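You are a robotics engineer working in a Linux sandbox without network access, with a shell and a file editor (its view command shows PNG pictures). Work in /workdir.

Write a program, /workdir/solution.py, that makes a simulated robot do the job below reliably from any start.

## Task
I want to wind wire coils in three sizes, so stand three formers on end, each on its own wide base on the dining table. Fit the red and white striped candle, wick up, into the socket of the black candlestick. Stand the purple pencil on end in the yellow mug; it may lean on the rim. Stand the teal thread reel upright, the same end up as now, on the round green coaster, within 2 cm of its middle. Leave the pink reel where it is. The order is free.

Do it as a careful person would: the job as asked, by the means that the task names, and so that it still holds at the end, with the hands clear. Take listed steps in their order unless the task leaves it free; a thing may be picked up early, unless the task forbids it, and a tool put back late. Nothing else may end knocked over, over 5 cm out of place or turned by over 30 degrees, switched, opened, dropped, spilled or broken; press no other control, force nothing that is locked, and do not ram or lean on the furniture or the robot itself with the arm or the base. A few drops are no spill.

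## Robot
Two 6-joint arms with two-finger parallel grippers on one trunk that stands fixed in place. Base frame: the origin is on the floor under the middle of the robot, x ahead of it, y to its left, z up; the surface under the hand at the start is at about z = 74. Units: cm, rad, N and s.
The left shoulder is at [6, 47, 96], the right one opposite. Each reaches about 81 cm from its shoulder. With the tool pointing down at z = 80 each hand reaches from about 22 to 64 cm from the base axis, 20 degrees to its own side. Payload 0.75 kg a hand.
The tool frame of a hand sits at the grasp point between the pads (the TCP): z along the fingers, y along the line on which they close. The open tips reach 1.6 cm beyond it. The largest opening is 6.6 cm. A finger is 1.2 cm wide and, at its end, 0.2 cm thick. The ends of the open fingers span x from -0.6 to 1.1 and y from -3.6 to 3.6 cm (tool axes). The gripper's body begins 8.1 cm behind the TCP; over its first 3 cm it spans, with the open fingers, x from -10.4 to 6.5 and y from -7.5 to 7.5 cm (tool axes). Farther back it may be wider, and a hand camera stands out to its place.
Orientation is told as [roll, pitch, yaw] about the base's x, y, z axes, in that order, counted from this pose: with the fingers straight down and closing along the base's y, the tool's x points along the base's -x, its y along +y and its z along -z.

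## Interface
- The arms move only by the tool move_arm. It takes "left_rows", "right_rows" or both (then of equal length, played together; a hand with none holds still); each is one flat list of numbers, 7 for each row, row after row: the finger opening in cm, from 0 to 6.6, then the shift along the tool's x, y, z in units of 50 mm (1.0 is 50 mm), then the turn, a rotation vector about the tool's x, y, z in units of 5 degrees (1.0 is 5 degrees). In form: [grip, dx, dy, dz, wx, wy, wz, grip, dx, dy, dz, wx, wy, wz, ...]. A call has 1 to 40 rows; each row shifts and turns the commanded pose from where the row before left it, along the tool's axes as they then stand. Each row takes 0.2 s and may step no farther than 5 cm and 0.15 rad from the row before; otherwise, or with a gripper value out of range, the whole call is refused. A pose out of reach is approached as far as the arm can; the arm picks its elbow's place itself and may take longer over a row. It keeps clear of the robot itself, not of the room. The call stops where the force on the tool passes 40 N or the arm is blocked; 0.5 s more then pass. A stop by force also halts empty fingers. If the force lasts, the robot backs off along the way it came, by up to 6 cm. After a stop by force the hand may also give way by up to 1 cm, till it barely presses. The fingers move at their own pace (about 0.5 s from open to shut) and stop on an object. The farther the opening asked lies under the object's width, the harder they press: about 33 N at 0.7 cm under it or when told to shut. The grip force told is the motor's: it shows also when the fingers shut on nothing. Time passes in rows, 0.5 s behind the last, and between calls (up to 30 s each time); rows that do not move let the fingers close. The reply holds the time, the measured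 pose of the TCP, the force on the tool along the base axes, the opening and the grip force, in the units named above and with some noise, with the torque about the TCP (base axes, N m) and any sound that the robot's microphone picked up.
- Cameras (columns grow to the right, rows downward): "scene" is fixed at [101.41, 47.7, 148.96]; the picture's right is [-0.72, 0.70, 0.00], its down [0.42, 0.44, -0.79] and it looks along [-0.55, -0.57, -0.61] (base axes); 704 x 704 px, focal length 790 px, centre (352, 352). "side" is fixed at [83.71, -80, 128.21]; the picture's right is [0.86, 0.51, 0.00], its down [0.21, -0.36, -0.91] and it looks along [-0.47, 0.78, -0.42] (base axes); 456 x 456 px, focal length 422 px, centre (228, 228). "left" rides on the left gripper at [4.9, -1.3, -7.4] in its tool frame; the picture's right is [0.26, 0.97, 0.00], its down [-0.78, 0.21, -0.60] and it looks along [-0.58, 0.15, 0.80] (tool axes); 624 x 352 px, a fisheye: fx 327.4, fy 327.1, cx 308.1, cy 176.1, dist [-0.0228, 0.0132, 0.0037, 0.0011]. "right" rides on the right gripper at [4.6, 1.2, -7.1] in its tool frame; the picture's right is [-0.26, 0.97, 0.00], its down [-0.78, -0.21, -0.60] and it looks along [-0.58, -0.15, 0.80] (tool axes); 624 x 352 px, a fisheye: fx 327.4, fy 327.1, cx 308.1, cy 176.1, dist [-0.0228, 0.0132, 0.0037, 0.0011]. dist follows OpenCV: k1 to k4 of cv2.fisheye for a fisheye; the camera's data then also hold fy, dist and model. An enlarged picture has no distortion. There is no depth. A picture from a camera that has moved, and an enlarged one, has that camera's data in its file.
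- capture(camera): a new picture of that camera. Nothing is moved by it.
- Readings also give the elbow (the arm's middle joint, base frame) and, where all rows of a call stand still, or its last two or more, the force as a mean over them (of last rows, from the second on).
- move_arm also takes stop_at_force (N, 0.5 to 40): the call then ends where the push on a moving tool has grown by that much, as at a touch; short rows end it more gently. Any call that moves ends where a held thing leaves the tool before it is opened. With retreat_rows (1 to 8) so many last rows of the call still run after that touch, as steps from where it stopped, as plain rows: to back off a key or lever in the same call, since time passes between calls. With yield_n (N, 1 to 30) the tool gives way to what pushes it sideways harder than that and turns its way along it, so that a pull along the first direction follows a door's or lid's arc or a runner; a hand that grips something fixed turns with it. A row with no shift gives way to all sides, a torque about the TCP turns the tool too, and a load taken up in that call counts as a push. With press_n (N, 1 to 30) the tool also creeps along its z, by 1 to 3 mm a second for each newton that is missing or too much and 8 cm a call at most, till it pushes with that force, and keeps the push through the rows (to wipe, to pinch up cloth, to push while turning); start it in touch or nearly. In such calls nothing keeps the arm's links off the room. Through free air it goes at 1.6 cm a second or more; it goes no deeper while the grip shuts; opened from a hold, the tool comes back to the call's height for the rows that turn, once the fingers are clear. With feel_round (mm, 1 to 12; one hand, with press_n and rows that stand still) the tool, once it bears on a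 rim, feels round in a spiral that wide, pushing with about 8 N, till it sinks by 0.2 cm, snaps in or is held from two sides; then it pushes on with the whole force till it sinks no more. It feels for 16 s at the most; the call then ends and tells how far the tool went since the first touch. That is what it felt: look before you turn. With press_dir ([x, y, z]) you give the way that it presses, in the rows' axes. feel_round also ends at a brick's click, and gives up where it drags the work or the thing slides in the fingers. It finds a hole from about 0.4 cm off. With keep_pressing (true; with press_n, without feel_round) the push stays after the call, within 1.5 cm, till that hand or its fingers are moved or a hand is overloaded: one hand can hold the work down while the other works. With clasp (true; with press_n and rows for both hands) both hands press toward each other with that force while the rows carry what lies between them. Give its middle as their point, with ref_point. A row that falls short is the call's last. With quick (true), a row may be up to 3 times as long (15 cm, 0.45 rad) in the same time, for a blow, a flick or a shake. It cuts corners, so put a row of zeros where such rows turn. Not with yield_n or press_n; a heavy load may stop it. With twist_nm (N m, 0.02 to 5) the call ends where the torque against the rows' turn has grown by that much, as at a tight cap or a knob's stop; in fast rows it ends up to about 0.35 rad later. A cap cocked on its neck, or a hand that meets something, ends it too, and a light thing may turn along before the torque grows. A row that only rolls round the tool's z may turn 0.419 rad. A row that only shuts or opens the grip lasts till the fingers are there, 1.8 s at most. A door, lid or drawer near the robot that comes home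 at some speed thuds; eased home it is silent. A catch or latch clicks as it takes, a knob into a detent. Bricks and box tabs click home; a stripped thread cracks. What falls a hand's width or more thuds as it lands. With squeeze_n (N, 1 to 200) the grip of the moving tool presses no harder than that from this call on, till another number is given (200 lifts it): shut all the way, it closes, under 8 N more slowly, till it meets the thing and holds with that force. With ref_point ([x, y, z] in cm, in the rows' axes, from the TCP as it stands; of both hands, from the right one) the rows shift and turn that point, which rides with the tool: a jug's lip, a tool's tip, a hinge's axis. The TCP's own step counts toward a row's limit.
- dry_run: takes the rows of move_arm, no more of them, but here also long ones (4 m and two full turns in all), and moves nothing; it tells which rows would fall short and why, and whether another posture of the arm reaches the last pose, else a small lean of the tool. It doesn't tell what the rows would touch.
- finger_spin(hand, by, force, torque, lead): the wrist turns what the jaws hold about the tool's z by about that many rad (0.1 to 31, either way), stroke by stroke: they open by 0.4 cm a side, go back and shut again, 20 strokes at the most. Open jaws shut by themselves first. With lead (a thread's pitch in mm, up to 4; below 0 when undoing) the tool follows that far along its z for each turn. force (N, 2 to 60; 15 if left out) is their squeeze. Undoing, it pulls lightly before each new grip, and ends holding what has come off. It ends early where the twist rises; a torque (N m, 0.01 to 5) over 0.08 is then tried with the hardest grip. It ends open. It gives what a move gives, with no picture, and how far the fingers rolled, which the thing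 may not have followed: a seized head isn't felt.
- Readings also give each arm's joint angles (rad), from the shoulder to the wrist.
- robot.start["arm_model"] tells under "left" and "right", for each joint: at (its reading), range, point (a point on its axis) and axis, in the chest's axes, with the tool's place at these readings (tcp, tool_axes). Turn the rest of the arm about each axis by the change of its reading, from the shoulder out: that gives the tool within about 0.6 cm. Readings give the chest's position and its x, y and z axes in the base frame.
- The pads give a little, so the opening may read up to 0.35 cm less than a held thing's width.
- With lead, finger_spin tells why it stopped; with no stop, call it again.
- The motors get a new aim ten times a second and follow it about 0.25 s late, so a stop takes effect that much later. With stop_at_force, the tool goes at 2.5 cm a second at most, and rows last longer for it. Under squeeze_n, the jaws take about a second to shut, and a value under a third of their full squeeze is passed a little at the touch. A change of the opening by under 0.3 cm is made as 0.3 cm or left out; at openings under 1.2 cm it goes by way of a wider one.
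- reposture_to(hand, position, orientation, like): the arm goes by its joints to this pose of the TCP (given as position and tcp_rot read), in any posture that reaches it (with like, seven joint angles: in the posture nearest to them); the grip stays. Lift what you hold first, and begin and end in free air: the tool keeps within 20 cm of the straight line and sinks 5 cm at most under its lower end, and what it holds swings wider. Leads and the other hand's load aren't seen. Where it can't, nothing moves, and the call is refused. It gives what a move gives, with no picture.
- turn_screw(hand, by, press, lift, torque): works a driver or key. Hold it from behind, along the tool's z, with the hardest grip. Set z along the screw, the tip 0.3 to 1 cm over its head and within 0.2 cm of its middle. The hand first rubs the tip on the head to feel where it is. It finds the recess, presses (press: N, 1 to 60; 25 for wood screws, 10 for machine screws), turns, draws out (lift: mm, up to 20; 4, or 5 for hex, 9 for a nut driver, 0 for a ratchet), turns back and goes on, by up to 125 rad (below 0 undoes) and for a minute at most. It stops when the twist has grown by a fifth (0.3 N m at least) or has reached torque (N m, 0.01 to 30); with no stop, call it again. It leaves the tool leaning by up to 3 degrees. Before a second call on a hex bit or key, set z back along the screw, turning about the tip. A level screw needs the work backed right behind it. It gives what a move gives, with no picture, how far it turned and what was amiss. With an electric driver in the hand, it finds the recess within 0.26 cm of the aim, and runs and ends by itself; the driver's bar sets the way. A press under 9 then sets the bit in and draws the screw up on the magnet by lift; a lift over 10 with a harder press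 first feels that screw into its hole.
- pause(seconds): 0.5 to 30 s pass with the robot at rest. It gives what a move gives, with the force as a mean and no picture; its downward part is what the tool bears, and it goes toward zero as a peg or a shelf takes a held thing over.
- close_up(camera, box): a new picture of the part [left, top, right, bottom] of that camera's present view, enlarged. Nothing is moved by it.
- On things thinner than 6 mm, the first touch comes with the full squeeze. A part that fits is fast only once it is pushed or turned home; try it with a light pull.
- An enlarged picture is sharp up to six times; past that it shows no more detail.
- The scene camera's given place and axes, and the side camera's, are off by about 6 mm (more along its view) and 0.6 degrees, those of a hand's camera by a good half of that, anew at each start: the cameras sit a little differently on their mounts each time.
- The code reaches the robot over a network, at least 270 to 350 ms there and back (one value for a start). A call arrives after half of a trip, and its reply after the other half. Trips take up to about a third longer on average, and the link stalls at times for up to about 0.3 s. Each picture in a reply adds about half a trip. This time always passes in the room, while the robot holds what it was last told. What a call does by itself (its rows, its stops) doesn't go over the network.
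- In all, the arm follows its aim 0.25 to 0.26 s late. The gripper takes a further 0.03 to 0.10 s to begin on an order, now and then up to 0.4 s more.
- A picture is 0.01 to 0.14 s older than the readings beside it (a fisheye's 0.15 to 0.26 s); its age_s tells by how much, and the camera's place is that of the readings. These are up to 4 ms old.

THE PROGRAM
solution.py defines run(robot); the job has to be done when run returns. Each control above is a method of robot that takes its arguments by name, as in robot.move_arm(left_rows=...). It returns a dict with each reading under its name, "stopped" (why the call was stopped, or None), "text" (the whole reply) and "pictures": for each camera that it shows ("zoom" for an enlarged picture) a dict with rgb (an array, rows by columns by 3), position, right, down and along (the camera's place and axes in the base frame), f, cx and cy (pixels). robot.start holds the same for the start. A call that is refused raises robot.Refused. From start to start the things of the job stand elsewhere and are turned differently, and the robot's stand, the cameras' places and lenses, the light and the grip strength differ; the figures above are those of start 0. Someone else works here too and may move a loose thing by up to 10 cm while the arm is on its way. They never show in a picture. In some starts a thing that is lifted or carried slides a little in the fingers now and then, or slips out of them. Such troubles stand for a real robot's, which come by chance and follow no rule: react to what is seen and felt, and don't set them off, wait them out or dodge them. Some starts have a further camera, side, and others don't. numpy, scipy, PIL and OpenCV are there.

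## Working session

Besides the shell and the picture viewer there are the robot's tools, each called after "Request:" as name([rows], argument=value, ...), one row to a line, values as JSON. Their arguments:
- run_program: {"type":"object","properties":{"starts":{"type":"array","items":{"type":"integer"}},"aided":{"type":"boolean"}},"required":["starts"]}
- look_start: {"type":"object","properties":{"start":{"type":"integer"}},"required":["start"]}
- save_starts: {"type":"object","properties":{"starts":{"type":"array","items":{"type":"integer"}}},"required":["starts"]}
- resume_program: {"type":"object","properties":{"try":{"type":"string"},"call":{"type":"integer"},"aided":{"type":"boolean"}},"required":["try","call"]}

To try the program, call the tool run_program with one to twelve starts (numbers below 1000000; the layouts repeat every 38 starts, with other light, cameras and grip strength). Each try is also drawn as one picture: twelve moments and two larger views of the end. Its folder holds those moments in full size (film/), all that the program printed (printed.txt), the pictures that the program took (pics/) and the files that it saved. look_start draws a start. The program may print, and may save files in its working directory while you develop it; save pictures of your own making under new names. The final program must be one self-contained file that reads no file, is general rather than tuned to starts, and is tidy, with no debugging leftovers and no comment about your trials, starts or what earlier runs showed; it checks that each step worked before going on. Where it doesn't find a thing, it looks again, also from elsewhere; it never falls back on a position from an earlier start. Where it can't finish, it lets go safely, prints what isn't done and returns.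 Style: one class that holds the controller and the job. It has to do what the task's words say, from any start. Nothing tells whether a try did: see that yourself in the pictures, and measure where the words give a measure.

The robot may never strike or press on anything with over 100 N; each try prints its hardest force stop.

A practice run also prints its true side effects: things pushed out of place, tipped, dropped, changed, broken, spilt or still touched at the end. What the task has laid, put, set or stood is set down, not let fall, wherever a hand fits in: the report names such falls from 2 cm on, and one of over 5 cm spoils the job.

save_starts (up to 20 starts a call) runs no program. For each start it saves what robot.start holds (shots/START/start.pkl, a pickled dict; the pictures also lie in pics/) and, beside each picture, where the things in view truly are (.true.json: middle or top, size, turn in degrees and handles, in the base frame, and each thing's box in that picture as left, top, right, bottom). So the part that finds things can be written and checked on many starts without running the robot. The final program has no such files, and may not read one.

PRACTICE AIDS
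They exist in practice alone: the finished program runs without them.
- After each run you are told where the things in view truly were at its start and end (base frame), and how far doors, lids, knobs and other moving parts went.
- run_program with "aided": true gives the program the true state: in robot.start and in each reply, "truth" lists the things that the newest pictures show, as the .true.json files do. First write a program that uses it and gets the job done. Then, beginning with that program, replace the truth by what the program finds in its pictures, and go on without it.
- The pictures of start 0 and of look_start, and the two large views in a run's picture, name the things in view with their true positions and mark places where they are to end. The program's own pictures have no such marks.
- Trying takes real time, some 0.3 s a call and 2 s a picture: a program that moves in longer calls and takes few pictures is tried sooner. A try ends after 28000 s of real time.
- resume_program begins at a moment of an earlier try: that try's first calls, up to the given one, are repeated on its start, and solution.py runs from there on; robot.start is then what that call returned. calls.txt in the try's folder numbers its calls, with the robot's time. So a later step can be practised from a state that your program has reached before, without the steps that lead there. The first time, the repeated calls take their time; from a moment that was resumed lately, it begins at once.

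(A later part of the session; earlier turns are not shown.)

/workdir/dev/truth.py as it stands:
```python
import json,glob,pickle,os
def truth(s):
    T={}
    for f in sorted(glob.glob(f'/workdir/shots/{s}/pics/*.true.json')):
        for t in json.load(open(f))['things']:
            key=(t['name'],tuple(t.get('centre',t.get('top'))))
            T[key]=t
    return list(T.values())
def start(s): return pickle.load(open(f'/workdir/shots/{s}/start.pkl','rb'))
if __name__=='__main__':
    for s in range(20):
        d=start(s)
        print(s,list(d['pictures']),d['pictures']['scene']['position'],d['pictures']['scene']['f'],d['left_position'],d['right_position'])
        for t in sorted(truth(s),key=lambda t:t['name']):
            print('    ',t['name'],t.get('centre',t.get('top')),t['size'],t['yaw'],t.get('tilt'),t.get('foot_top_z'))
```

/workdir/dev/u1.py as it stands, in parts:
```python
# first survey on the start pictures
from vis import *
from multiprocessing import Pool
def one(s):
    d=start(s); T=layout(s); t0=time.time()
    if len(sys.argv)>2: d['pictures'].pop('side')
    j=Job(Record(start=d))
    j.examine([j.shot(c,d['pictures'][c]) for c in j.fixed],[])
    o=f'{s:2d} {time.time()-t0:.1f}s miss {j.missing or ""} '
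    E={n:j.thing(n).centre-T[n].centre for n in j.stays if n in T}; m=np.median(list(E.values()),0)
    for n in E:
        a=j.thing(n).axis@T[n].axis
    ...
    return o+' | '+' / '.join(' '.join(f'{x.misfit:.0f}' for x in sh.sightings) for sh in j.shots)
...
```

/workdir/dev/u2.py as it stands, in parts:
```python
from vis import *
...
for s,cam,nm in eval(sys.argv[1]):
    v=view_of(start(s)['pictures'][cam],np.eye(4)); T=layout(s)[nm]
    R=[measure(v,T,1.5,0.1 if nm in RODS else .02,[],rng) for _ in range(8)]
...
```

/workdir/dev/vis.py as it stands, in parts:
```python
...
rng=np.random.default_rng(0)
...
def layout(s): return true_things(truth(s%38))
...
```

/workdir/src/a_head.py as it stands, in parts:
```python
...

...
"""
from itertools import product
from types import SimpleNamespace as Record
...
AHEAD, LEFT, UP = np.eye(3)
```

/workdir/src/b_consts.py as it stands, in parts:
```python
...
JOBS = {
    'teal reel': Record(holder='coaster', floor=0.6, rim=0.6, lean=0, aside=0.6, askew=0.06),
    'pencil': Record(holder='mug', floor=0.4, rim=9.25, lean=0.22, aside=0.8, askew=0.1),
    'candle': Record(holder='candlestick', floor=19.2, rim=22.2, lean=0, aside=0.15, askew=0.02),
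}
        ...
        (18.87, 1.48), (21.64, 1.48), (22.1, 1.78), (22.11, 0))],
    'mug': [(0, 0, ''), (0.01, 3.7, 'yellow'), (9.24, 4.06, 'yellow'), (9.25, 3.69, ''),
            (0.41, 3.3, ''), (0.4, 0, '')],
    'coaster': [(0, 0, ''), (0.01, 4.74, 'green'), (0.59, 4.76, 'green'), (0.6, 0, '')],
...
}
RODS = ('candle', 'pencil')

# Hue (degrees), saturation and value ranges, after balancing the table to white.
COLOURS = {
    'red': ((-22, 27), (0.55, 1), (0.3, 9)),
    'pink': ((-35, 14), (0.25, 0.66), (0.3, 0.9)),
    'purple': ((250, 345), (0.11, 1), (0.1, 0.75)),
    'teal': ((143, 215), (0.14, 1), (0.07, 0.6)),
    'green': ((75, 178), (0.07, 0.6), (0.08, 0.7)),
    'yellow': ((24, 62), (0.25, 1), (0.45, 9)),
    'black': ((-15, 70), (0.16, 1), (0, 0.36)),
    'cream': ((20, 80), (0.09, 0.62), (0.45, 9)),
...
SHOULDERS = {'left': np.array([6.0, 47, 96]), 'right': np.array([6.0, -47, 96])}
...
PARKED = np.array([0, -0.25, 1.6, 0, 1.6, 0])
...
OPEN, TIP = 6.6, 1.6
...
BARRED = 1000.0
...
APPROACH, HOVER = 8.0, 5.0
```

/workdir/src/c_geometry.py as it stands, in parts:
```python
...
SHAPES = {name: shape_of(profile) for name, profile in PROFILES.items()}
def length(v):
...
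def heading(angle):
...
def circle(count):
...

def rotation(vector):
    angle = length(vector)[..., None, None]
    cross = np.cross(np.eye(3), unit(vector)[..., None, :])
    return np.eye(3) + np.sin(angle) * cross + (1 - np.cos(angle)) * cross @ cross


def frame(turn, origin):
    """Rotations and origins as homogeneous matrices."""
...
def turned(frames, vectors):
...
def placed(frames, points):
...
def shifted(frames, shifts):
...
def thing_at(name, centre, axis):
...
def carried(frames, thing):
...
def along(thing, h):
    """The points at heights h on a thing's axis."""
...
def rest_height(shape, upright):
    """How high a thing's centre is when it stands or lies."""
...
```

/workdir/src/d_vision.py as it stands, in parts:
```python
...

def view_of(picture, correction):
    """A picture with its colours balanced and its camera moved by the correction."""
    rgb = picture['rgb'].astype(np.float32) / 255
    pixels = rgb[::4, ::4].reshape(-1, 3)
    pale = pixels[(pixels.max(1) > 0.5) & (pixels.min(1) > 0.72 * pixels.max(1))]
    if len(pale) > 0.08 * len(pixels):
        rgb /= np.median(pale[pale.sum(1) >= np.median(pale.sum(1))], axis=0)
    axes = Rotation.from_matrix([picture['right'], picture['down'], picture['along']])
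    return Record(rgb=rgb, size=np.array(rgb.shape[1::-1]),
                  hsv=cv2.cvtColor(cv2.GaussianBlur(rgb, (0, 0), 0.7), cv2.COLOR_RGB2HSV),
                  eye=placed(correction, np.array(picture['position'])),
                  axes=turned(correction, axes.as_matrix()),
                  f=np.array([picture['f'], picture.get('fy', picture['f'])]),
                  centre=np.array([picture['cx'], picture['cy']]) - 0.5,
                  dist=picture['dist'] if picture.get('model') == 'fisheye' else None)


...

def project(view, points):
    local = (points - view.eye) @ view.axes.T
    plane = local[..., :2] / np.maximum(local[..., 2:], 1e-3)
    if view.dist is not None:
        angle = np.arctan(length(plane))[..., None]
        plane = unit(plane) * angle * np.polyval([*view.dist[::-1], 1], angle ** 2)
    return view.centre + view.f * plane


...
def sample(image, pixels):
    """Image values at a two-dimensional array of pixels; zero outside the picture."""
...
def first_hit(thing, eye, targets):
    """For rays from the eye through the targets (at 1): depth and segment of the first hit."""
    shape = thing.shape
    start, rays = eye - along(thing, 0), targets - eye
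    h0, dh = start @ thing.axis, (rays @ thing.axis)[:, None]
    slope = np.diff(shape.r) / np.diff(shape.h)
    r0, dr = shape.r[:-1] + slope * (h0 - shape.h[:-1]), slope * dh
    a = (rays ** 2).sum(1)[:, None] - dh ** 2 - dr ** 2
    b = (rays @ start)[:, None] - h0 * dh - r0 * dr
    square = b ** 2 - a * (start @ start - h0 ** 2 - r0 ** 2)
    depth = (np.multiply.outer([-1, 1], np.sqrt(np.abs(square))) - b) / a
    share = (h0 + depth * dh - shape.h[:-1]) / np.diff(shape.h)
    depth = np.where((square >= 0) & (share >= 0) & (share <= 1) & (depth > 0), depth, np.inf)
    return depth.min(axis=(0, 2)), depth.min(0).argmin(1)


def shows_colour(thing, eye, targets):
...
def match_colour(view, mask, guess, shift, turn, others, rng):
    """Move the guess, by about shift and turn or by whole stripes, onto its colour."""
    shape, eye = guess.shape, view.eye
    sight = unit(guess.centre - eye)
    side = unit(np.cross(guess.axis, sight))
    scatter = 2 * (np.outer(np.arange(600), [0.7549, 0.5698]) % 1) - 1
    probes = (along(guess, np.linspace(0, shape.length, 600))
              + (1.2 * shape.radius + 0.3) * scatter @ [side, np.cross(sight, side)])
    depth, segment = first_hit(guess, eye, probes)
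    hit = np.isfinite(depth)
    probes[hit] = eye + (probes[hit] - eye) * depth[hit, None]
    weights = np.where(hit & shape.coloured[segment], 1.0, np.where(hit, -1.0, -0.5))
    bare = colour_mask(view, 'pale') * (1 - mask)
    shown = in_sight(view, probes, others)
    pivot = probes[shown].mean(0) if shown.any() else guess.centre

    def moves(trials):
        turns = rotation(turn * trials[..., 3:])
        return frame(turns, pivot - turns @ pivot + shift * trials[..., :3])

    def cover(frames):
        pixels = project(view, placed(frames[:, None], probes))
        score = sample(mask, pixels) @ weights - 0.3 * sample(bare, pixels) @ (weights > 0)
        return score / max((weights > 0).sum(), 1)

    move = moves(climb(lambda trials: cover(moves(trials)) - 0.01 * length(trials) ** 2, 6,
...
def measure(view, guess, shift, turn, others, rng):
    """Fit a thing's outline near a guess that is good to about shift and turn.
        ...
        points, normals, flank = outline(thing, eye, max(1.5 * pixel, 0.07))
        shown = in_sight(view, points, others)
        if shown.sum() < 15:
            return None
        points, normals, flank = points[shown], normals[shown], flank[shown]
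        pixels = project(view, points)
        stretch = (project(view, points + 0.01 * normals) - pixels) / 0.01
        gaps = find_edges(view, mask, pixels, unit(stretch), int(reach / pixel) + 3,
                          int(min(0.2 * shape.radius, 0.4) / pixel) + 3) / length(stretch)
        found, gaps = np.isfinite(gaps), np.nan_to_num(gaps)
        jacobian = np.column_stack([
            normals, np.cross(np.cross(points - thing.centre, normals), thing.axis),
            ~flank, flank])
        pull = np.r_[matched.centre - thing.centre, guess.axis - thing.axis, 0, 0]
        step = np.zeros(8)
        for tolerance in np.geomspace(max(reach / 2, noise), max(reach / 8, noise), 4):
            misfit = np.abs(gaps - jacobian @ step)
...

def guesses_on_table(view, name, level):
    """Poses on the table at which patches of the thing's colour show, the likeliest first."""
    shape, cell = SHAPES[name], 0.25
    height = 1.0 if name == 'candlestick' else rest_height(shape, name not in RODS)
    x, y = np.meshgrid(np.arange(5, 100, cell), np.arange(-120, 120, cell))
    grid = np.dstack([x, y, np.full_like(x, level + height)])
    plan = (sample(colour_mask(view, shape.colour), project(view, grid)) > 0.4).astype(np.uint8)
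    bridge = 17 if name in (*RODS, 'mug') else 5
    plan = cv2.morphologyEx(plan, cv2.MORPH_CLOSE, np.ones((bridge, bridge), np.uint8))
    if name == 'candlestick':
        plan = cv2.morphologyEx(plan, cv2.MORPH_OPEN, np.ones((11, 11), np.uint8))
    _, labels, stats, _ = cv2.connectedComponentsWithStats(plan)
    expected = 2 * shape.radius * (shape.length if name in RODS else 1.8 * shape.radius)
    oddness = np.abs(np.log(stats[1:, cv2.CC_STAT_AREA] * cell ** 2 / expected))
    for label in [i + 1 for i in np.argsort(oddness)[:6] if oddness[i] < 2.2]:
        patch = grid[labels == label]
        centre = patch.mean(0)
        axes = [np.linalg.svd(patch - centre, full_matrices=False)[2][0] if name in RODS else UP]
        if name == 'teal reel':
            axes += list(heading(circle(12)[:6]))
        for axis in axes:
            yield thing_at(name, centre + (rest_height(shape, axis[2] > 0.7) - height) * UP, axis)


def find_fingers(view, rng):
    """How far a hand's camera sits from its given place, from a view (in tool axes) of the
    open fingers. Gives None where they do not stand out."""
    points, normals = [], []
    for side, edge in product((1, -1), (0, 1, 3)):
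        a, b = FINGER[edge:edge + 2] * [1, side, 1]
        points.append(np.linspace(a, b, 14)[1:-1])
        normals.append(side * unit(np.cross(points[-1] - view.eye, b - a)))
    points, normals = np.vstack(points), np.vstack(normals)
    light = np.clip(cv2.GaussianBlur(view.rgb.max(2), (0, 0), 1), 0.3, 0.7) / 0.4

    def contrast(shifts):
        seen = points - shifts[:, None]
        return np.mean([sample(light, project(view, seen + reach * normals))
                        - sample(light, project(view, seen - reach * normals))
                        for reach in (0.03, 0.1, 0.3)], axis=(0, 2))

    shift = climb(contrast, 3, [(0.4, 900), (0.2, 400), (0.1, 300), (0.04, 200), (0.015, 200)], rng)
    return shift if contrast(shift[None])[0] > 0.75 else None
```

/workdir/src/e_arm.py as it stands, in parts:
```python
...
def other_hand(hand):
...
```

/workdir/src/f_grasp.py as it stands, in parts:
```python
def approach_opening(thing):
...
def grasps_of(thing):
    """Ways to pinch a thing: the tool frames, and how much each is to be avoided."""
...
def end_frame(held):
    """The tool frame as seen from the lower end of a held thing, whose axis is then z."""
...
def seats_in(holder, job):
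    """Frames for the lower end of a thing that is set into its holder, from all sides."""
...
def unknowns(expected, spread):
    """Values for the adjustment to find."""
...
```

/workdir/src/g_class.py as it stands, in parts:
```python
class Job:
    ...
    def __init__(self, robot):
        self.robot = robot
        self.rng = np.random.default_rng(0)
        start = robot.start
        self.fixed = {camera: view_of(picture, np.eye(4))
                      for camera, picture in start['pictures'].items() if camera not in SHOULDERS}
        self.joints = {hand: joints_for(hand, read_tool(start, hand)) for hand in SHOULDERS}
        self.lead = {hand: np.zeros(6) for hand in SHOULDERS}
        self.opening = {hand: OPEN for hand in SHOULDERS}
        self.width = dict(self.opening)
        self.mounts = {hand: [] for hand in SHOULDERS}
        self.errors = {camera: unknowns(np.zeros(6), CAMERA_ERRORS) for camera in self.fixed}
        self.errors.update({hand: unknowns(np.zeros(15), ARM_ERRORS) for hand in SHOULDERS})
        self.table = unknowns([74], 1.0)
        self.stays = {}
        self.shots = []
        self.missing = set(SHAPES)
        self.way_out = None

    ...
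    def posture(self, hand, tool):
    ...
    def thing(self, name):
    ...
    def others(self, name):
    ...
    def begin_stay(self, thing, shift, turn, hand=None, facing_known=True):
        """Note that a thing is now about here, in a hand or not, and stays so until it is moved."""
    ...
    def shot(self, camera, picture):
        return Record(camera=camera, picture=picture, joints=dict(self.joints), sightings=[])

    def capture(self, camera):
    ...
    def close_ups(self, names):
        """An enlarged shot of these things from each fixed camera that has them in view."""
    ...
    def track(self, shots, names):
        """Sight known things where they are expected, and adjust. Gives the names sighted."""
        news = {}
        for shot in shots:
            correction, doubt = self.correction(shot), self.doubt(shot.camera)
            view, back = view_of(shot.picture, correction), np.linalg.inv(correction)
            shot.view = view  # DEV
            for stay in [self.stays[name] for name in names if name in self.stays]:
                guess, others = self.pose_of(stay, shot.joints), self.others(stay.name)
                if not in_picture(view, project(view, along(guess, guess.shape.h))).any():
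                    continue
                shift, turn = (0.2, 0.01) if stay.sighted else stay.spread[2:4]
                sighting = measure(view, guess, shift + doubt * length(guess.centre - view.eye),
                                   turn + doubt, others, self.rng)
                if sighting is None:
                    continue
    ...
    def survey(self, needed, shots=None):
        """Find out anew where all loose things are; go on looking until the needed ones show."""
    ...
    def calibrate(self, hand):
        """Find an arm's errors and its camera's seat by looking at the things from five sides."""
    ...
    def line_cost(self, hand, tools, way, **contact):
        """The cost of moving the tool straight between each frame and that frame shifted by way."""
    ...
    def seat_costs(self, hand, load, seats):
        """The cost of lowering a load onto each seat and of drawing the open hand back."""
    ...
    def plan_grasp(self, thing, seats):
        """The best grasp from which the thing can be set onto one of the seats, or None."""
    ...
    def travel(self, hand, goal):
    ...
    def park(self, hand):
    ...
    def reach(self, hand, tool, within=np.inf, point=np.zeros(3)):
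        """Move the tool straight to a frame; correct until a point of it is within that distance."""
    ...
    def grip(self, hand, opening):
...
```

View /workdir/out/a.png

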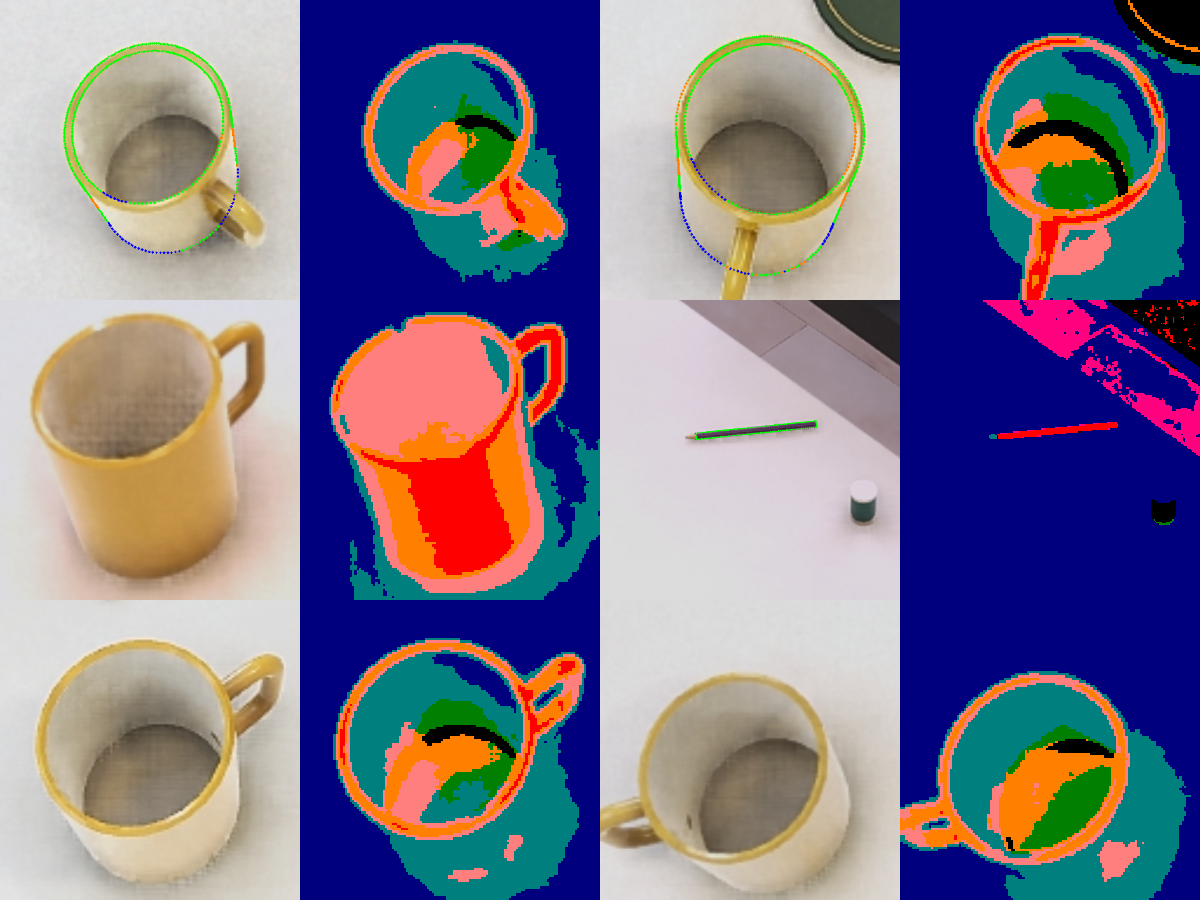

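```bash
cd /workdir; cat > dev/ed.py <<'EOF'
def sub(f,a,b,n=1):
    p='/workdir/'+f; s=open(p).read()
    assert s.count(a)>=1,('missing',f,a[:60])
    assert n==0 or s.count(a)==n,('count',s.count(a),f,a[:60])
    open(p,'w').write(s.replace(a,b))
def cut(f,a,b,new):
    p='/workdir/'+f; s=open(p).read(); i=s.index(a); j=s.index(b,i+1) if b else len(s)
    open(p,'w').write(s[:i]+new+s[j:])
EOF
cd dev; python - <<'EOF'
from ed import *
cut('src/d_vision.py','def view_of','def project','''def view_of(picture):
    """A picture with its camera, and with its colours balanced so that the table is white."""
    rgb = picture['rgb'].astype(np.float32) / 255
    axes = Rotation.from_matrix([picture['right'], picture['down'], picture['along']])
    view = Record(size=np.array(rgb.shape[1::-1]), eye=np.array(picture['position']),
                  axes=axes.as_matrix(), centre=np.array([picture['cx'], picture['cy']]) - 0.5,
                  f=np.array([picture['f'], picture.get('fy', picture['f'])]),
                  dist=picture['dist'] if picture.get('model') == 'fisheye' else None)
    table = sample(rgb, project(view, plane((25, 75), (-70, 70), 1, TABLE))).reshape(-1, 3)
    pale = table[(table.max(1) > 0.5) & (table.min(1) > 0.72 * table.max(1))]
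    view.rgb = rgb / (np.median(pale, axis=0) if len(pale) > 20 else 0.9)
    view.hsv = cv2.cvtColor(cv2.GaussianBlur(view.rgb, (0, 0), 0.7), cv2.COLOR_RGB2HSV)
    return view


def corrected(view, move):
    """The view with its camera moved."""
    return Record(**vars(view) | dict(eye=placed(move, view.eye), axes=turned(move, view.axes)))


def colour_mask(view, colour):
    (h0, h1), (s0, s1), (v0, v1) = COLOURS[colour]
    hue, saturation, value = cv2.split(view.hsv)
    mask = (((hue - h0) % 360 <= h1 - h0) & (saturation >= s0) & (saturation <= s1)
            & (value >= v0) & (value <= v1))
    if colour == 'yellow':
        # The glaze mirrors the table, but the rim is always yellower than what is around it.
        chroma = saturation * value
        mask &= chroma > cv2.GaussianBlur(chroma, (0, 0), max(4, view.f[0] / 150)) + 0.02
    return mask.astype(np.float32)


''')
cut('src/d_vision.py','def guesses_on_table','def find_fingers','''@cache
def top_views(name):
    """The axes that a thing can have on the table, and a matching filter for each."""
    count = 36 if name in RODS else 6
    axes = heading(circle(2 * count)[:count]) if name in RODS or 'reel' in name else [UP]
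    half = CELL * (45 if name == 'candle' else 27)
    probes = plane((-half, half + CELL / 2), (-half, half + CELL / 2), CELL, 0)
    filters = []
    for axis in axes:
        inside = shows_colour(thing_at(name, np.zeros(3), axis), 999 * UP + 1, probes.reshape(-1, 3))
        inside = inside.reshape(probes.shape[:2]).astype(np.float32)
        around = cv2.dilate(inside, np.ones((7, 7))) - inside
        filters.append(inside / inside.sum() - around / around.sum())
    return axes, filters


def guesses_on_table(view, name, level):
    """Poses on the table at which the thing's colour shows in its shape, the likeliest first."""
    shape, (axes, filters) = SHAPES[name], top_views(name)
    height = 0.6 if name == 'candlestick' else rest_height(shape, name not in RODS)
    grid = plane((5, 100), (-115, 115), CELL, level + height)
    plan = sample(colour_mask(view, shape.colour), project(view, grid))
    matches = np.array([cv2.filter2D(plan, -1, one) for one in filters])
    best = matches.max(0)
    for _ in range(4):
        row, column = np.unravel_index(best.argmax(), best.shape)
        if best[row, column] < 0.2:
            return
        lying = axes[matches[:, row, column].argmax()]
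        for axis in [UP, lying] if 'reel' in name else [lying]:
            rise = rest_height(shape, axis[2] > 0.7) - height
            yield thing_at(name, grid[row, column] + rise * UP, axis)
        best[length(grid - grid[row, column]) < 5] = 0


''')
sub('src/d_vision.py',"""    weights = np.where(hit & shape.coloured[segment], 1.0, np.where(hit, -1.0, -0.5))
""","""    inside = hit & shape.coloured[segment]
    around = ~inside * (1 + hit)
    inside, around = inside / max(inside.sum(), 1), around / around.sum()
""")
sub('src/d_vision.py',"""        score = sample(mask, pixels) @ weights - 0.3 * sample(bare, pixels) @ (weights > 0)
        return score / max((weights > 0).sum(), 1)
""","""        return sample(mask, pixels) @ (inside - around) - 0.3 * sample(bare, pixels) @ inside
""")
sub('src/d_vision.py',"np.linspace(0, shape.length, 600))","np.linspace(2 * shape.centre - shape.length, shape.length, 600))")
sub('src/a_head.py',"from itertools","from functools import cache\nfrom itertools")
sub('src/c_geometry.py',"def rotation(","""def plane(x_range, y_range, step, z):
    x, y = np.meshgrid(np.arange(*x_range, step), np.arange(*y_range, step))
    return np.dstack([x, y, np.full(x.shape, z)])


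def rotation(""")
sub('src/b_consts.py',"(0.01, 3.7, 'yellow'), (9.24, 4.06, 'yellow'), (9.25, 3.69, ''),\n            (0.41","(0.01, 3.7, ''), (9.19, 4.06, 'yellow'), (9.2, 3.69, ''),\n            (0.41")
sub('src/b_consts.py',"RODS = ('candle', 'pencil')\n","RODS = ('candle', 'pencil')\n# The table's rough height, and the step in which it is searched.\nTABLE, CELL = 74.0, 1 / 3\n")
sub('src/b_consts.py',"(0.25, 1), (0.45, 9)),\n    'black","(0.2, 1), (0.45, 9)),\n    'black")
sub('src/g_class.py',"view_of(picture, np.eye(4))","view_of(picture)")
sub('src/g_class.py',"unknowns([74], 1.0)","unknowns([TABLE], 1.0)")
sub('src/g_class.py',"picture=picture, joints","view=view_of(picture), joints")
sub('src/g_class.py',"view_of(shot.picture,","corrected(shot.view,",0)
sub('src/g_class.py',"            shot.view = view  # DEV\n","")
sub('src/d_vision.py',"    return view\n","    view.dbg = []  # DEV\n    return view\n")
sub('dev/u2.py',",np.eye(4))",")")
EOF
cd ..; export OMP_NUM_THREADS=1; python dev/u1.py "range(40)" scene | grep -E "miss \{|AXIS| 0\.[4-9]| [1-9]\.[0-9] | [0-9][0-9]\.[0-9] ";python dev/u2.py "[(21,'scene','mug'),(35,'scene','mug'),(37,'scene','mug'),(31,'scene','pencil'),(0,'side','mug'),(7,'side','mug')]"
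```

```text
 0 2.7s miss   cak 0.1 mug 0.3 cor 0.2 cae 0.1[3.9] pel 0.2[0.5] tel 0.3 pil 0.4 | 1 0 1 0 2 1 1
11 2.3s miss   cak 0.1 mug 0.7 cor 0.3 cae 0.2[4.2] pel 0.2[0.3] tel 0.2 pil 0.2 | 1 2 1 1 0 1 0
13 2.1s miss   cak 0.2 mug 0.3 cor 0.2 cae 0.1[3.5] pel 0.4 AXIS-1.00[0.0] tel 0.0 pil 0.1 | 1 1 1 0 1 1 0
16 2.2s miss   cak 0.0 mug 28.7 cor 0.0 cae 0.0[4.2] pel 0.5[0.4] tel 0.1 pil 0.1 | 0 1 1 1 2 1 0
26 2.2s miss {'teal reel'}  cak 0.0 mug 0.0 cor 0.0 cae 0.0[3.7] pel 0.2[0.5] pil 0.0 | 0 1 1 1 1 0
29 2.2s miss   cak 0.2 mug 26.8 cor 0.3 cae 0.2[3.7] pel 0.2[0.6] tel 0.2 pil 0.1 | 0 13 0 0 1 0 0
37 2.3s miss   cak 0.1 mug 0.3 cor 0.4 cae 0.1[3.9] pel 0.2[0.4] tel 0.2 pil 0.1 | 0 1 7 1 1 1 0
38 2.4s miss   cak 0.1 mug 0.4 cor 0.3 cae 0.0[3.4] pel 0.2[0.5] tel 0.2 pil 0.2 | 1 1 1 1 1 1 0
21 mug ['0.97', '0.97', '0.97', '0.98', '0.97', '0.97', '0.97', '0.97']
35 mug ['0.64', '0.65', '0.64', '0.64', '0.62', '0.65', '0.63', '0.65']
37 mug ['0.83', '0.82', '0.83', '0.83', '0.82', '0.83', '0.82', '0.82']
31 pencil ['0.98', '1.00', '0.98', '0.98', '1.00', '0.97', '0.97', '0.98']
0 mug ['0.51', '0.51', '0.52', '0.51', '0.51', '0.51', '0.52', '0.52']
7 mug ['0.58', '0.59', '0.58', '0.59', '0.58', '0.59', '0.58', '0.58']/workdir/src/d_vision.py:65: RuntimeWarning: invalid value encountered in divide
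  depth = (np.multiply.outer([-1, 1], np.sqrt(np.abs(square))) - b) / a
/workdir/src/d_vision.py:65: RuntimeWarning: invalid value encountered in divide
  depth = (np.multiply.outer([-1, 1], np.sqrt(np.abs(square))) - b) / a
```

View /workdir/out/a.png

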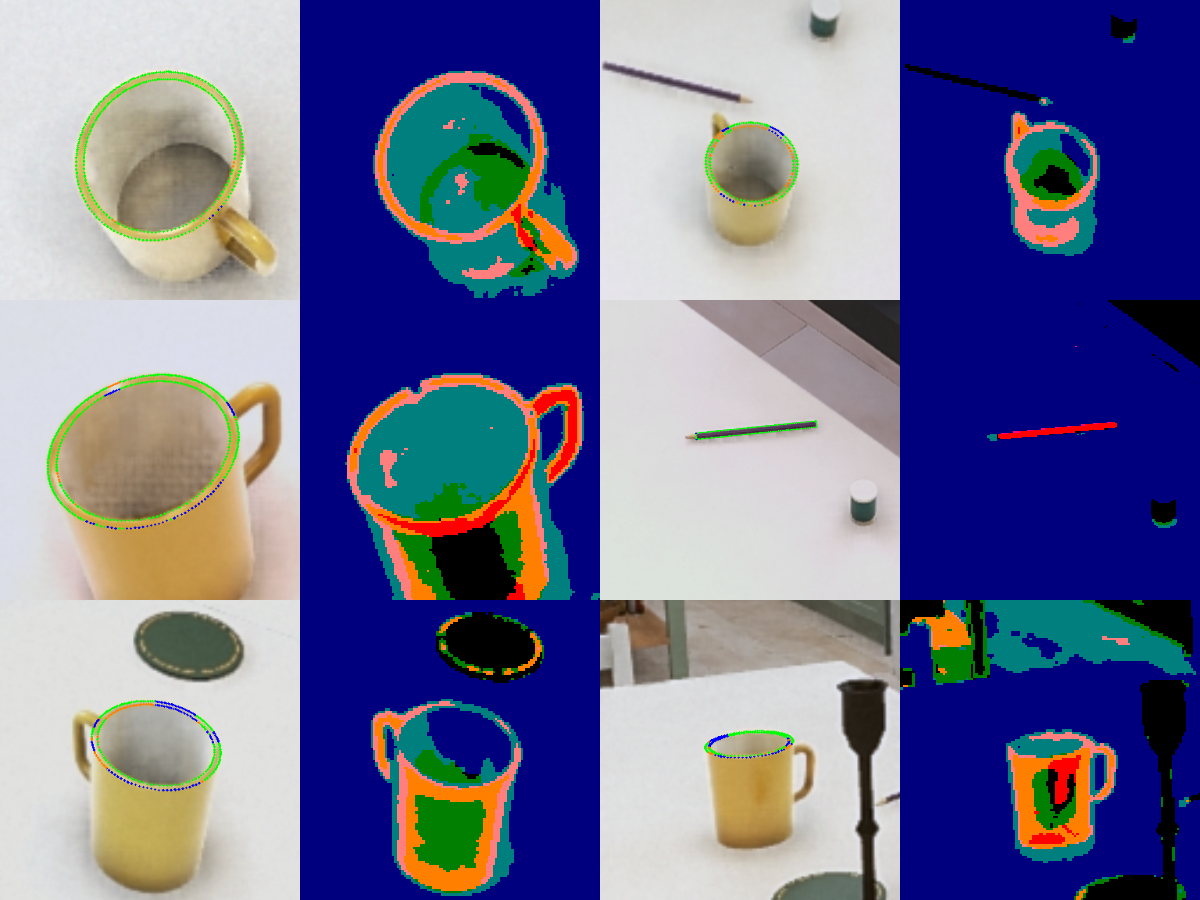

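```bash
cd /workdir/dev; python - <<'EOF'
from ed import *
sub('src/d_vision.py',"""        chroma = saturation * value
        mask &= chroma > cv2.GaussianBlur(chroma, (0, 0), max(4, view.f[0] / 150)) + 0.02
""","""        # The yellow ring on the green coaster is left out.
        around = cv2.GaussianBlur(np.dstack([saturation * value, colour_mask(view, 'green')]),
                                  (0, 0), max(4, view.f[0] / 150))
        mask &= (saturation * value > around[..., 0] + 0.02) & (around[..., 1] < 0.2)
""")
sub('src/d_vision.py',"- dh ** 2 - dr ** 2\n","- dh ** 2 - dr ** 2 + 1e-9\n")
sub('src/b_consts.py',"(0.2, 1), (0.45, 9)),\n    'black","(0.15, 1), (0.45, 9)),\n    'black")
EOF
cd ..; export OMP_NUM_THREADS=1; python dev/u1.py "range(40)" scene | grep -E "miss \{|AXIS| 0\.[5-9]| [1-9]\.[0-9] | [0-9][0-9]\.[0-9] ";python dev/u2.py "[(26,'scene','teal reel'),(38,'scene','teal reel'),(37,'scene','coaster'),(13,'scene','pencil'),(18,'side','coaster'),(25,'scene','coaster')]"; python - <<'EOF'
import sys; sys.path.insert(0,'dev')
from vis import *
v=view_of(start(26)['pictures']['scene']); m=measure(v,layout(26)['teal reel'],1.5,.02,[],rng); u=project(v,m.thing.centre).astype(int)
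print(v.hsv[u[1]+6,u[0]-14:u[0]+15:2].T)
print([ (g.centre,g.axis) for g in guesses_on_table(v,'teal reel',74)],m.thing.centre)
EOF
```

```text
11 2.3s miss   cak 0.1 mug 0.7 cor 0.3 cae 0.1[4.2] pel 0.2[0.2] tel 0.2 pil 0.2 | 1 2 1 2 1 1 0
13 2.2s miss   cak 0.2 mug 0.3 cor 0.2 cae 0.1[3.5] pel 0.4 AXIS-1.00[0.0] tel 0.0 pil 0.1 | 1 1 1 0 1 0 0
26 2.1s miss {'teal reel'}  cak 0.0 mug 0.0 cor 0.0 cae 0.0[3.7] pel 0.2[0.5] pil 0.0 | 0 1 1 1 1 0
26 teal reel ['0.54', '0.54', '0.54', '0.54', '0.57', '0.54', '0.54', '0.57']
38 teal reel ['0.66', '0.64', '0.64', '0.64', '0.64', '0.66', '0.66', '0.64']
37 coaster ['0.86', '0.85', '0.83', '0.86', '0.86', '0.87', '0.86', '0.87']
13 pencil ['0.99', '0.99', '0.99', '0.99', '0.99', '0.99', '0.99', '0.99']
18 coaster ['0.69', '0.67', '0.67', '0.69', '0.69', '0.68', '0.67', '0.67']
25 coaster ['0.76', '0.76', '0.77', '0.81', '0.77', '0.77', '0.77', '0.77']
[[ 51.26 172.16 185.14 185.76 182.16 179.19 171.86 163.85 161.18 154.53 146.49 132.59  85.31  52.02  44.28]
 [  0.01   0.02   0.1    0.18   0.23   0.23   0.23   0.21   0.19   0.18   0.18   0.15   0.12   0.14   0.1 ]
 [  0.76   0.72   0.49   0.39   0.39   0.39   0.35   0.35   0.34   0.34   0.36   0.39   0.44   0.54   0.7 ]]
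[(array([36.33,  2.67, 76.25]), array([0., 0., 1.])), (array([36.33,  2.67, 75.45]), array([0.5 , 0.87, 0.  ]))] [34.07  4.8  74.22]
```

View /workdir/out/a.png

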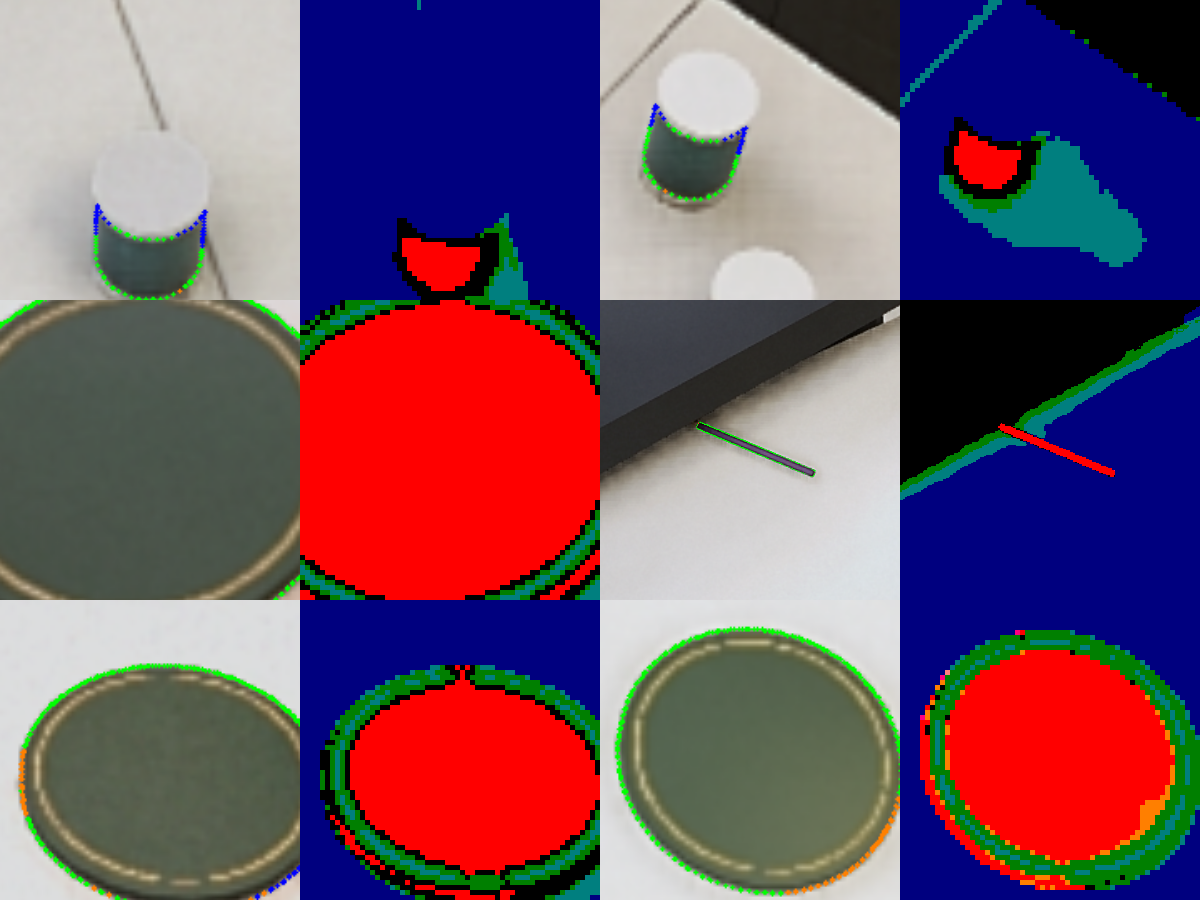

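```bash
cd /workdir/dev; python - <<'EOF'
from ed import *
sub('src/b_consts.py',"((143, 215), (0.14, 1), (0.07, 0.6))","((135, 215), (0.11, 1), (0.07, 0.58))")
sub('src/b_consts.py',"((75, 178), (0.07, 0.6), (0.08, 0.7))","((60, 178), (0.07, 0.6), (0.08, 0.64))")
sub('src/d_vision.py',"int(min(0.2 * shape.radius, 0.4) / pixel) + 3","int(min(0.3 * shape.radius, 0.5) / pixel) + 3")
EOF
cat > ../src/h_job.py <<'EOF'
    # ------------------------------------------------------------------------ the job

    def seats(self, name):
        return seats_in(self.thing(JOBS[name].holder), JOBS[name])

    def spare_seats(self, name):
        """Frames for putting a thing down on the table, somewhere between the other things."""
        shape, count = SHAPES[name], 80
        spots = (self.rng.dirichlet(np.full(len(self.stays) - 1, 0.5), count)
                 @ [other.centre for other in self.others(name)])
        spots[:, 2] = self.level + rest_height(shape, name not in RODS) + 0.1
        turns = rotation(np.outer(circle(count), UP)) @ rotation((name in RODS) * np.pi / 2 * LEFT)
        turns[::2] = turns[::2] @ rotation(np.pi * UP)
        return frame(turns, spots - shape.centre * turns[:, :, 2])

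    def in_place(self, name):
        """Whether a thing was last seen standing in or on its holder."""
        job = JOBS[name]
        if {name, job.holder} & self.missing or self.stays[name].hand:
            return False
        thing = self.thing(name)
        ends = along(thing, [0, thing.shape.length]) - along(self.thing(job.holder), job.floor)
        if name == 'pencil':
            return abs(thing.axis[2]) > 0.7 and length(ends[ends[:, 2].argmin()]) < 4.5
        return thing.axis[2] > 0.98 and length(ends[0]) < 1.5

    def require(self, names):
        lost = sorted(self.missing & set(names))
        if lost:
            raise RuntimeError(f'the {" and the ".join(lost)} could not be seen')

    def pick(self, name):
        """Grasp a thing so that it can go to its holder, or failing that to a better place."""
        grasp = (self.plan_grasp(self.thing(name), self.seats(name))
                 or self.plan_grasp(self.thing(name), self.spare_seats(name)))
        if grasp is None:
            raise RuntimeError(f'no hand can take the {name}')
        hand, opening = grasp.hand, approach_opening(self.thing(name))
        self.park(other_hand(hand))
        self.opening[hand] = OPEN
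        self.travel(hand, self.posture(hand, shifted(grasp.tool, grasp.way)))
        self.missing.add(name)
        self.track([self.capture(camera) for camera in (*self.fixed, hand)], list(self.stays))
        self.require([name])
        tool = grasps_of(self.thing(name))[0][grasp.index]
        cost = self.line_cost(hand, tool[None], grasp.way, opening=opening, touch=('table', name))
        if np.abs(self.posture(hand, tool) - self.posture(hand, grasp.tool)).max() > 0.1 or cost > BARRED:
            raise RuntimeError(f'things have moved around the {name}')
        self.opening[hand], self.way_out = opening, (hand, shifted(tool, grasp.way))
        self.reach(hand, shifted(tool, 0.45 * grasp.way))
        self.reach(hand, shifted(tool, 0.12 * grasp.way))
        self.reach(hand, tool, within=0.1)
        self.grip(hand, 0)
        if abs(self.width[hand] + 0.15 - 2 * SHAPES[name].radius) > 0.4:
            self.grip(hand, opening)
            raise RuntimeError(f'the fingers did not close on the {name}')
        self.begin_stay(self.thing(name), 0.5, 0.1, hand)
        self.reach(hand, shifted(tool, 0.15 * grasp.way + 0.5 * UP))
        self.back_out()

    def place(self, name):
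        """Carry a held thing over its holder, lower it in under watch and let go."""
        hand, job = self.stays[name].hand, JOBS[name]
        depth, load = job.rim - job.floor, self.load(hand)
        hovers = self.posture(hand, shifted(self.seats(name) @ end_frame(load), (depth + HOVER) * UP))
        costs = (self.seat_costs(hand, load, self.seats(name))
                 + 0.1 * length(hovers - self.joints[hand]))
        if costs.min() >= BARRED:
            return self.put_aside(name)
        index = costs.argmin()
        self.travel(hand, hovers[index])
        self.way_out = hand, self.arm(hand).tool
        for _ in range(9):
            self.watch(name)
            seat, end = self.seats(name)[index], end_frame(self.load(hand))
            now = self.arm(hand).tool @ np.linalg.inv(end)
            aside, height = length((now - seat)[:2, 3]), (now - seat)[2, 3]
            askew = length((now - seat)[:3, 2])
            if aside > 5 or askew > 0.4:
                raise RuntimeError(f'the {name} or the {job.holder} has shifted')
            if height < 0.4 and aside < job.aside + 0.3 and askew < job.askew + 0.08:
                return self.release(name)
            lined_up = aside < job.aside and askew < job.askew and height < depth + 2.5
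            tip = np.linalg.inv(end)[:3, 3]
            if lined_up or height < depth - 0.8:
                self.reach(hand, shifted(seat @ end, 0.05 * UP))
                continue
            if height < depth + 0.4:
                self.reach(hand, shifted(self.arm(hand).tool, (depth + 3 - height) * UP))
            if height < depth + 0.4 or height > depth + 2.5:
                self.reach(hand, shifted(seat @ end, (depth + 2.2) * UP))
            self.reach(hand, shifted(seat @ end, (depth + 1) * UP), job.aside / 2, tip)
        raise RuntimeError(f'the {name} did not go into place')

    def watch(self, name):
        """Measure anew how a held thing sits in the fingers, and where its holder is."""
        hand, names = self.stays[name].hand, [name, JOBS[name].holder]
        self.begin_stay(self.thing(name), 0.7, 0.1, hand)
        self.missing.update(names)
        self.track([*self.close_ups(names), self.capture(hand)], names)
        self.require(names)

    def put_aside(self, name):
        """Put a held thing down on the table, if possible where it can be taken to its holder."""
        hand = self.stays[name].hand
        load = self.load(hand)
        tools = self.spare_seats(name) @ end_frame(load)
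        costs = self.line_cost(hand, tools, HOVER * UP, opening=approach_opening(load), touch=['table'])
        free = [tools[index] for index in np.argsort(costs)[:12] if costs[index] < BARRED]
        if not free:
            raise RuntimeError(f'there is no room to put the {name} down')
        tool = next((tool for tool in free
                     if self.plan_grasp(carried(tool, load), self.seats(name))), free[0])
        self.travel(hand, self.posture(hand, shifted(tool, HOVER * UP)))
        self.way_out = hand, self.arm(hand).tool
        self.reach(hand, shifted(tool, UP))
        self.reach(hand, tool, within=0.3)
        self.release(name)

    def release(self, name):
        """Open the fingers and draw them back along themselves."""
        hand, thing = self.stays[name].hand, self.thing(name)
        self.begin_stay(thing, 1, 0.3 if name == 'pencil' else 0.06)
        self.grip(hand, approach_opening(thing) + 2 * abs(thing.axis[2]) * (name in RODS))
        tool = self.arm(hand).tool
        self.way_out = hand, shifted(tool, -6 * tool[:3, 2] + UP)
        self.back_out()

    def back_out(self):
        """Leave the neighbourhood of a thing by the way noted for it."""
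        if self.way_out:
            (hand, tool), self.way_out = self.way_out, None
            self.reach(hand, tool)

    def step(self, name):
        """Bring one thing to its place from whatever state it is in."""
        self.back_out()
        names = [name, JOBS[name].holder]
        self.survey(names)
        for hand in SHOULDERS:
            self.calibrate(hand)
        self.require(names)
        if self.in_place(name):
            return True
        if not self.stays[name].hand:
            self.pick(name)
        self.place(name)
        return False

    def attempt(self, action, *arguments):
        try:
            return action(*arguments)
        except (RuntimeError, self.robot.Refused) as trouble:
            print(f'Trouble: {trouble}.')
            return False

    def run(self):
        for name in JOBS:
            for _ in range(4):
                if self.attempt(self.step, name):
                    break
            self.attempt(self.back_out)
            if name in self.stays and self.stays[name].hand:
                self.attempt(self.put_aside, name)
        for hand in SHOULDERS:
            self.attempt(self.park, hand)
        self.attempt(self.survey, list(JOBS))
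        undone = [name for name in JOBS if not self.in_place(name)]
        print(f'Not in place: {", ".join(undone)}.' if undone else 'All three stand in place.')


EOF
cat > ../src/x_run.py <<'EOF'
def run(robot):
    Job(robot).run()
EOF
cat > p1.py <<'EOF'
from vis import *
from multiprocessing import Pool
def setup(s,jit=0):
    d=start(s); j=Job(Record(start=d)); T=layout(s); r=np.random.default_rng(s+jit)
    j.table.x[0]=along(T['candlestick'],0)[2]
    for n,t in T.items(): j.begin_stay(t,1,.1,facing_known=False)
    j.joints={h:PARKED.copy() for h in SHOULDERS}
    return j
def one(s):
    j=setup(s); o=f'{s:2d}'
    for n,job in JOBS.items():
        if n not in j.stays or job.holder not in j.stays: continue
        t0=time.time(); g=j.plan_grasp(j.thing(n),j.seats(n))
        if g is None: o+=f' | {n} NONE'; continue
        R=g.tool[:3,:3]; load=carried(np.linalg.inv(g.tool),j.thing(n)); c=j.seat_costs(g.hand,load,j.seats(n)); t=j.seats(n)[c.argmin()]@end_frame(load)
        o+=f' | {g.hand[0]} c{g.cost:.1f}/{c.min():.1f} tilt{np.degrees(np.arccos(-R[2,2])):3.0f} roll{np.degrees(np.arcsin(abs(R[2,1]))):3.0f} down{np.degrees(np.arcsin(-t[2,2])):3.0f} q{j.posture(g.hand,t)[2:].round(1)} {time.time()-t0:.1f}s'
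    return o
if __name__=='__main__':
    with Pool(2) as p:
        for o in p.imap(one,eval(sys.argv[1])): print(o)
EOF
cd ..; export OMP_NUM_THREADS=1; python dev/p1.py "range(38)"
```

```text
Traceback (most recent call last):
  File "/workdir/dev/p1.py", line 1, in <module>
    from vis import *
  File "/workdir/dev/vis.py", line 5, in <module>
    exec(compile(open(_f).read(),_f,'exec'))
         ~~~~~~~^^^^^^^^^^^^^^^^^^^^^^^^^^^
  File "/workdir/src/h_job.py", line 3
    def seats(self, name):
IndentationError: unexpected indent
```

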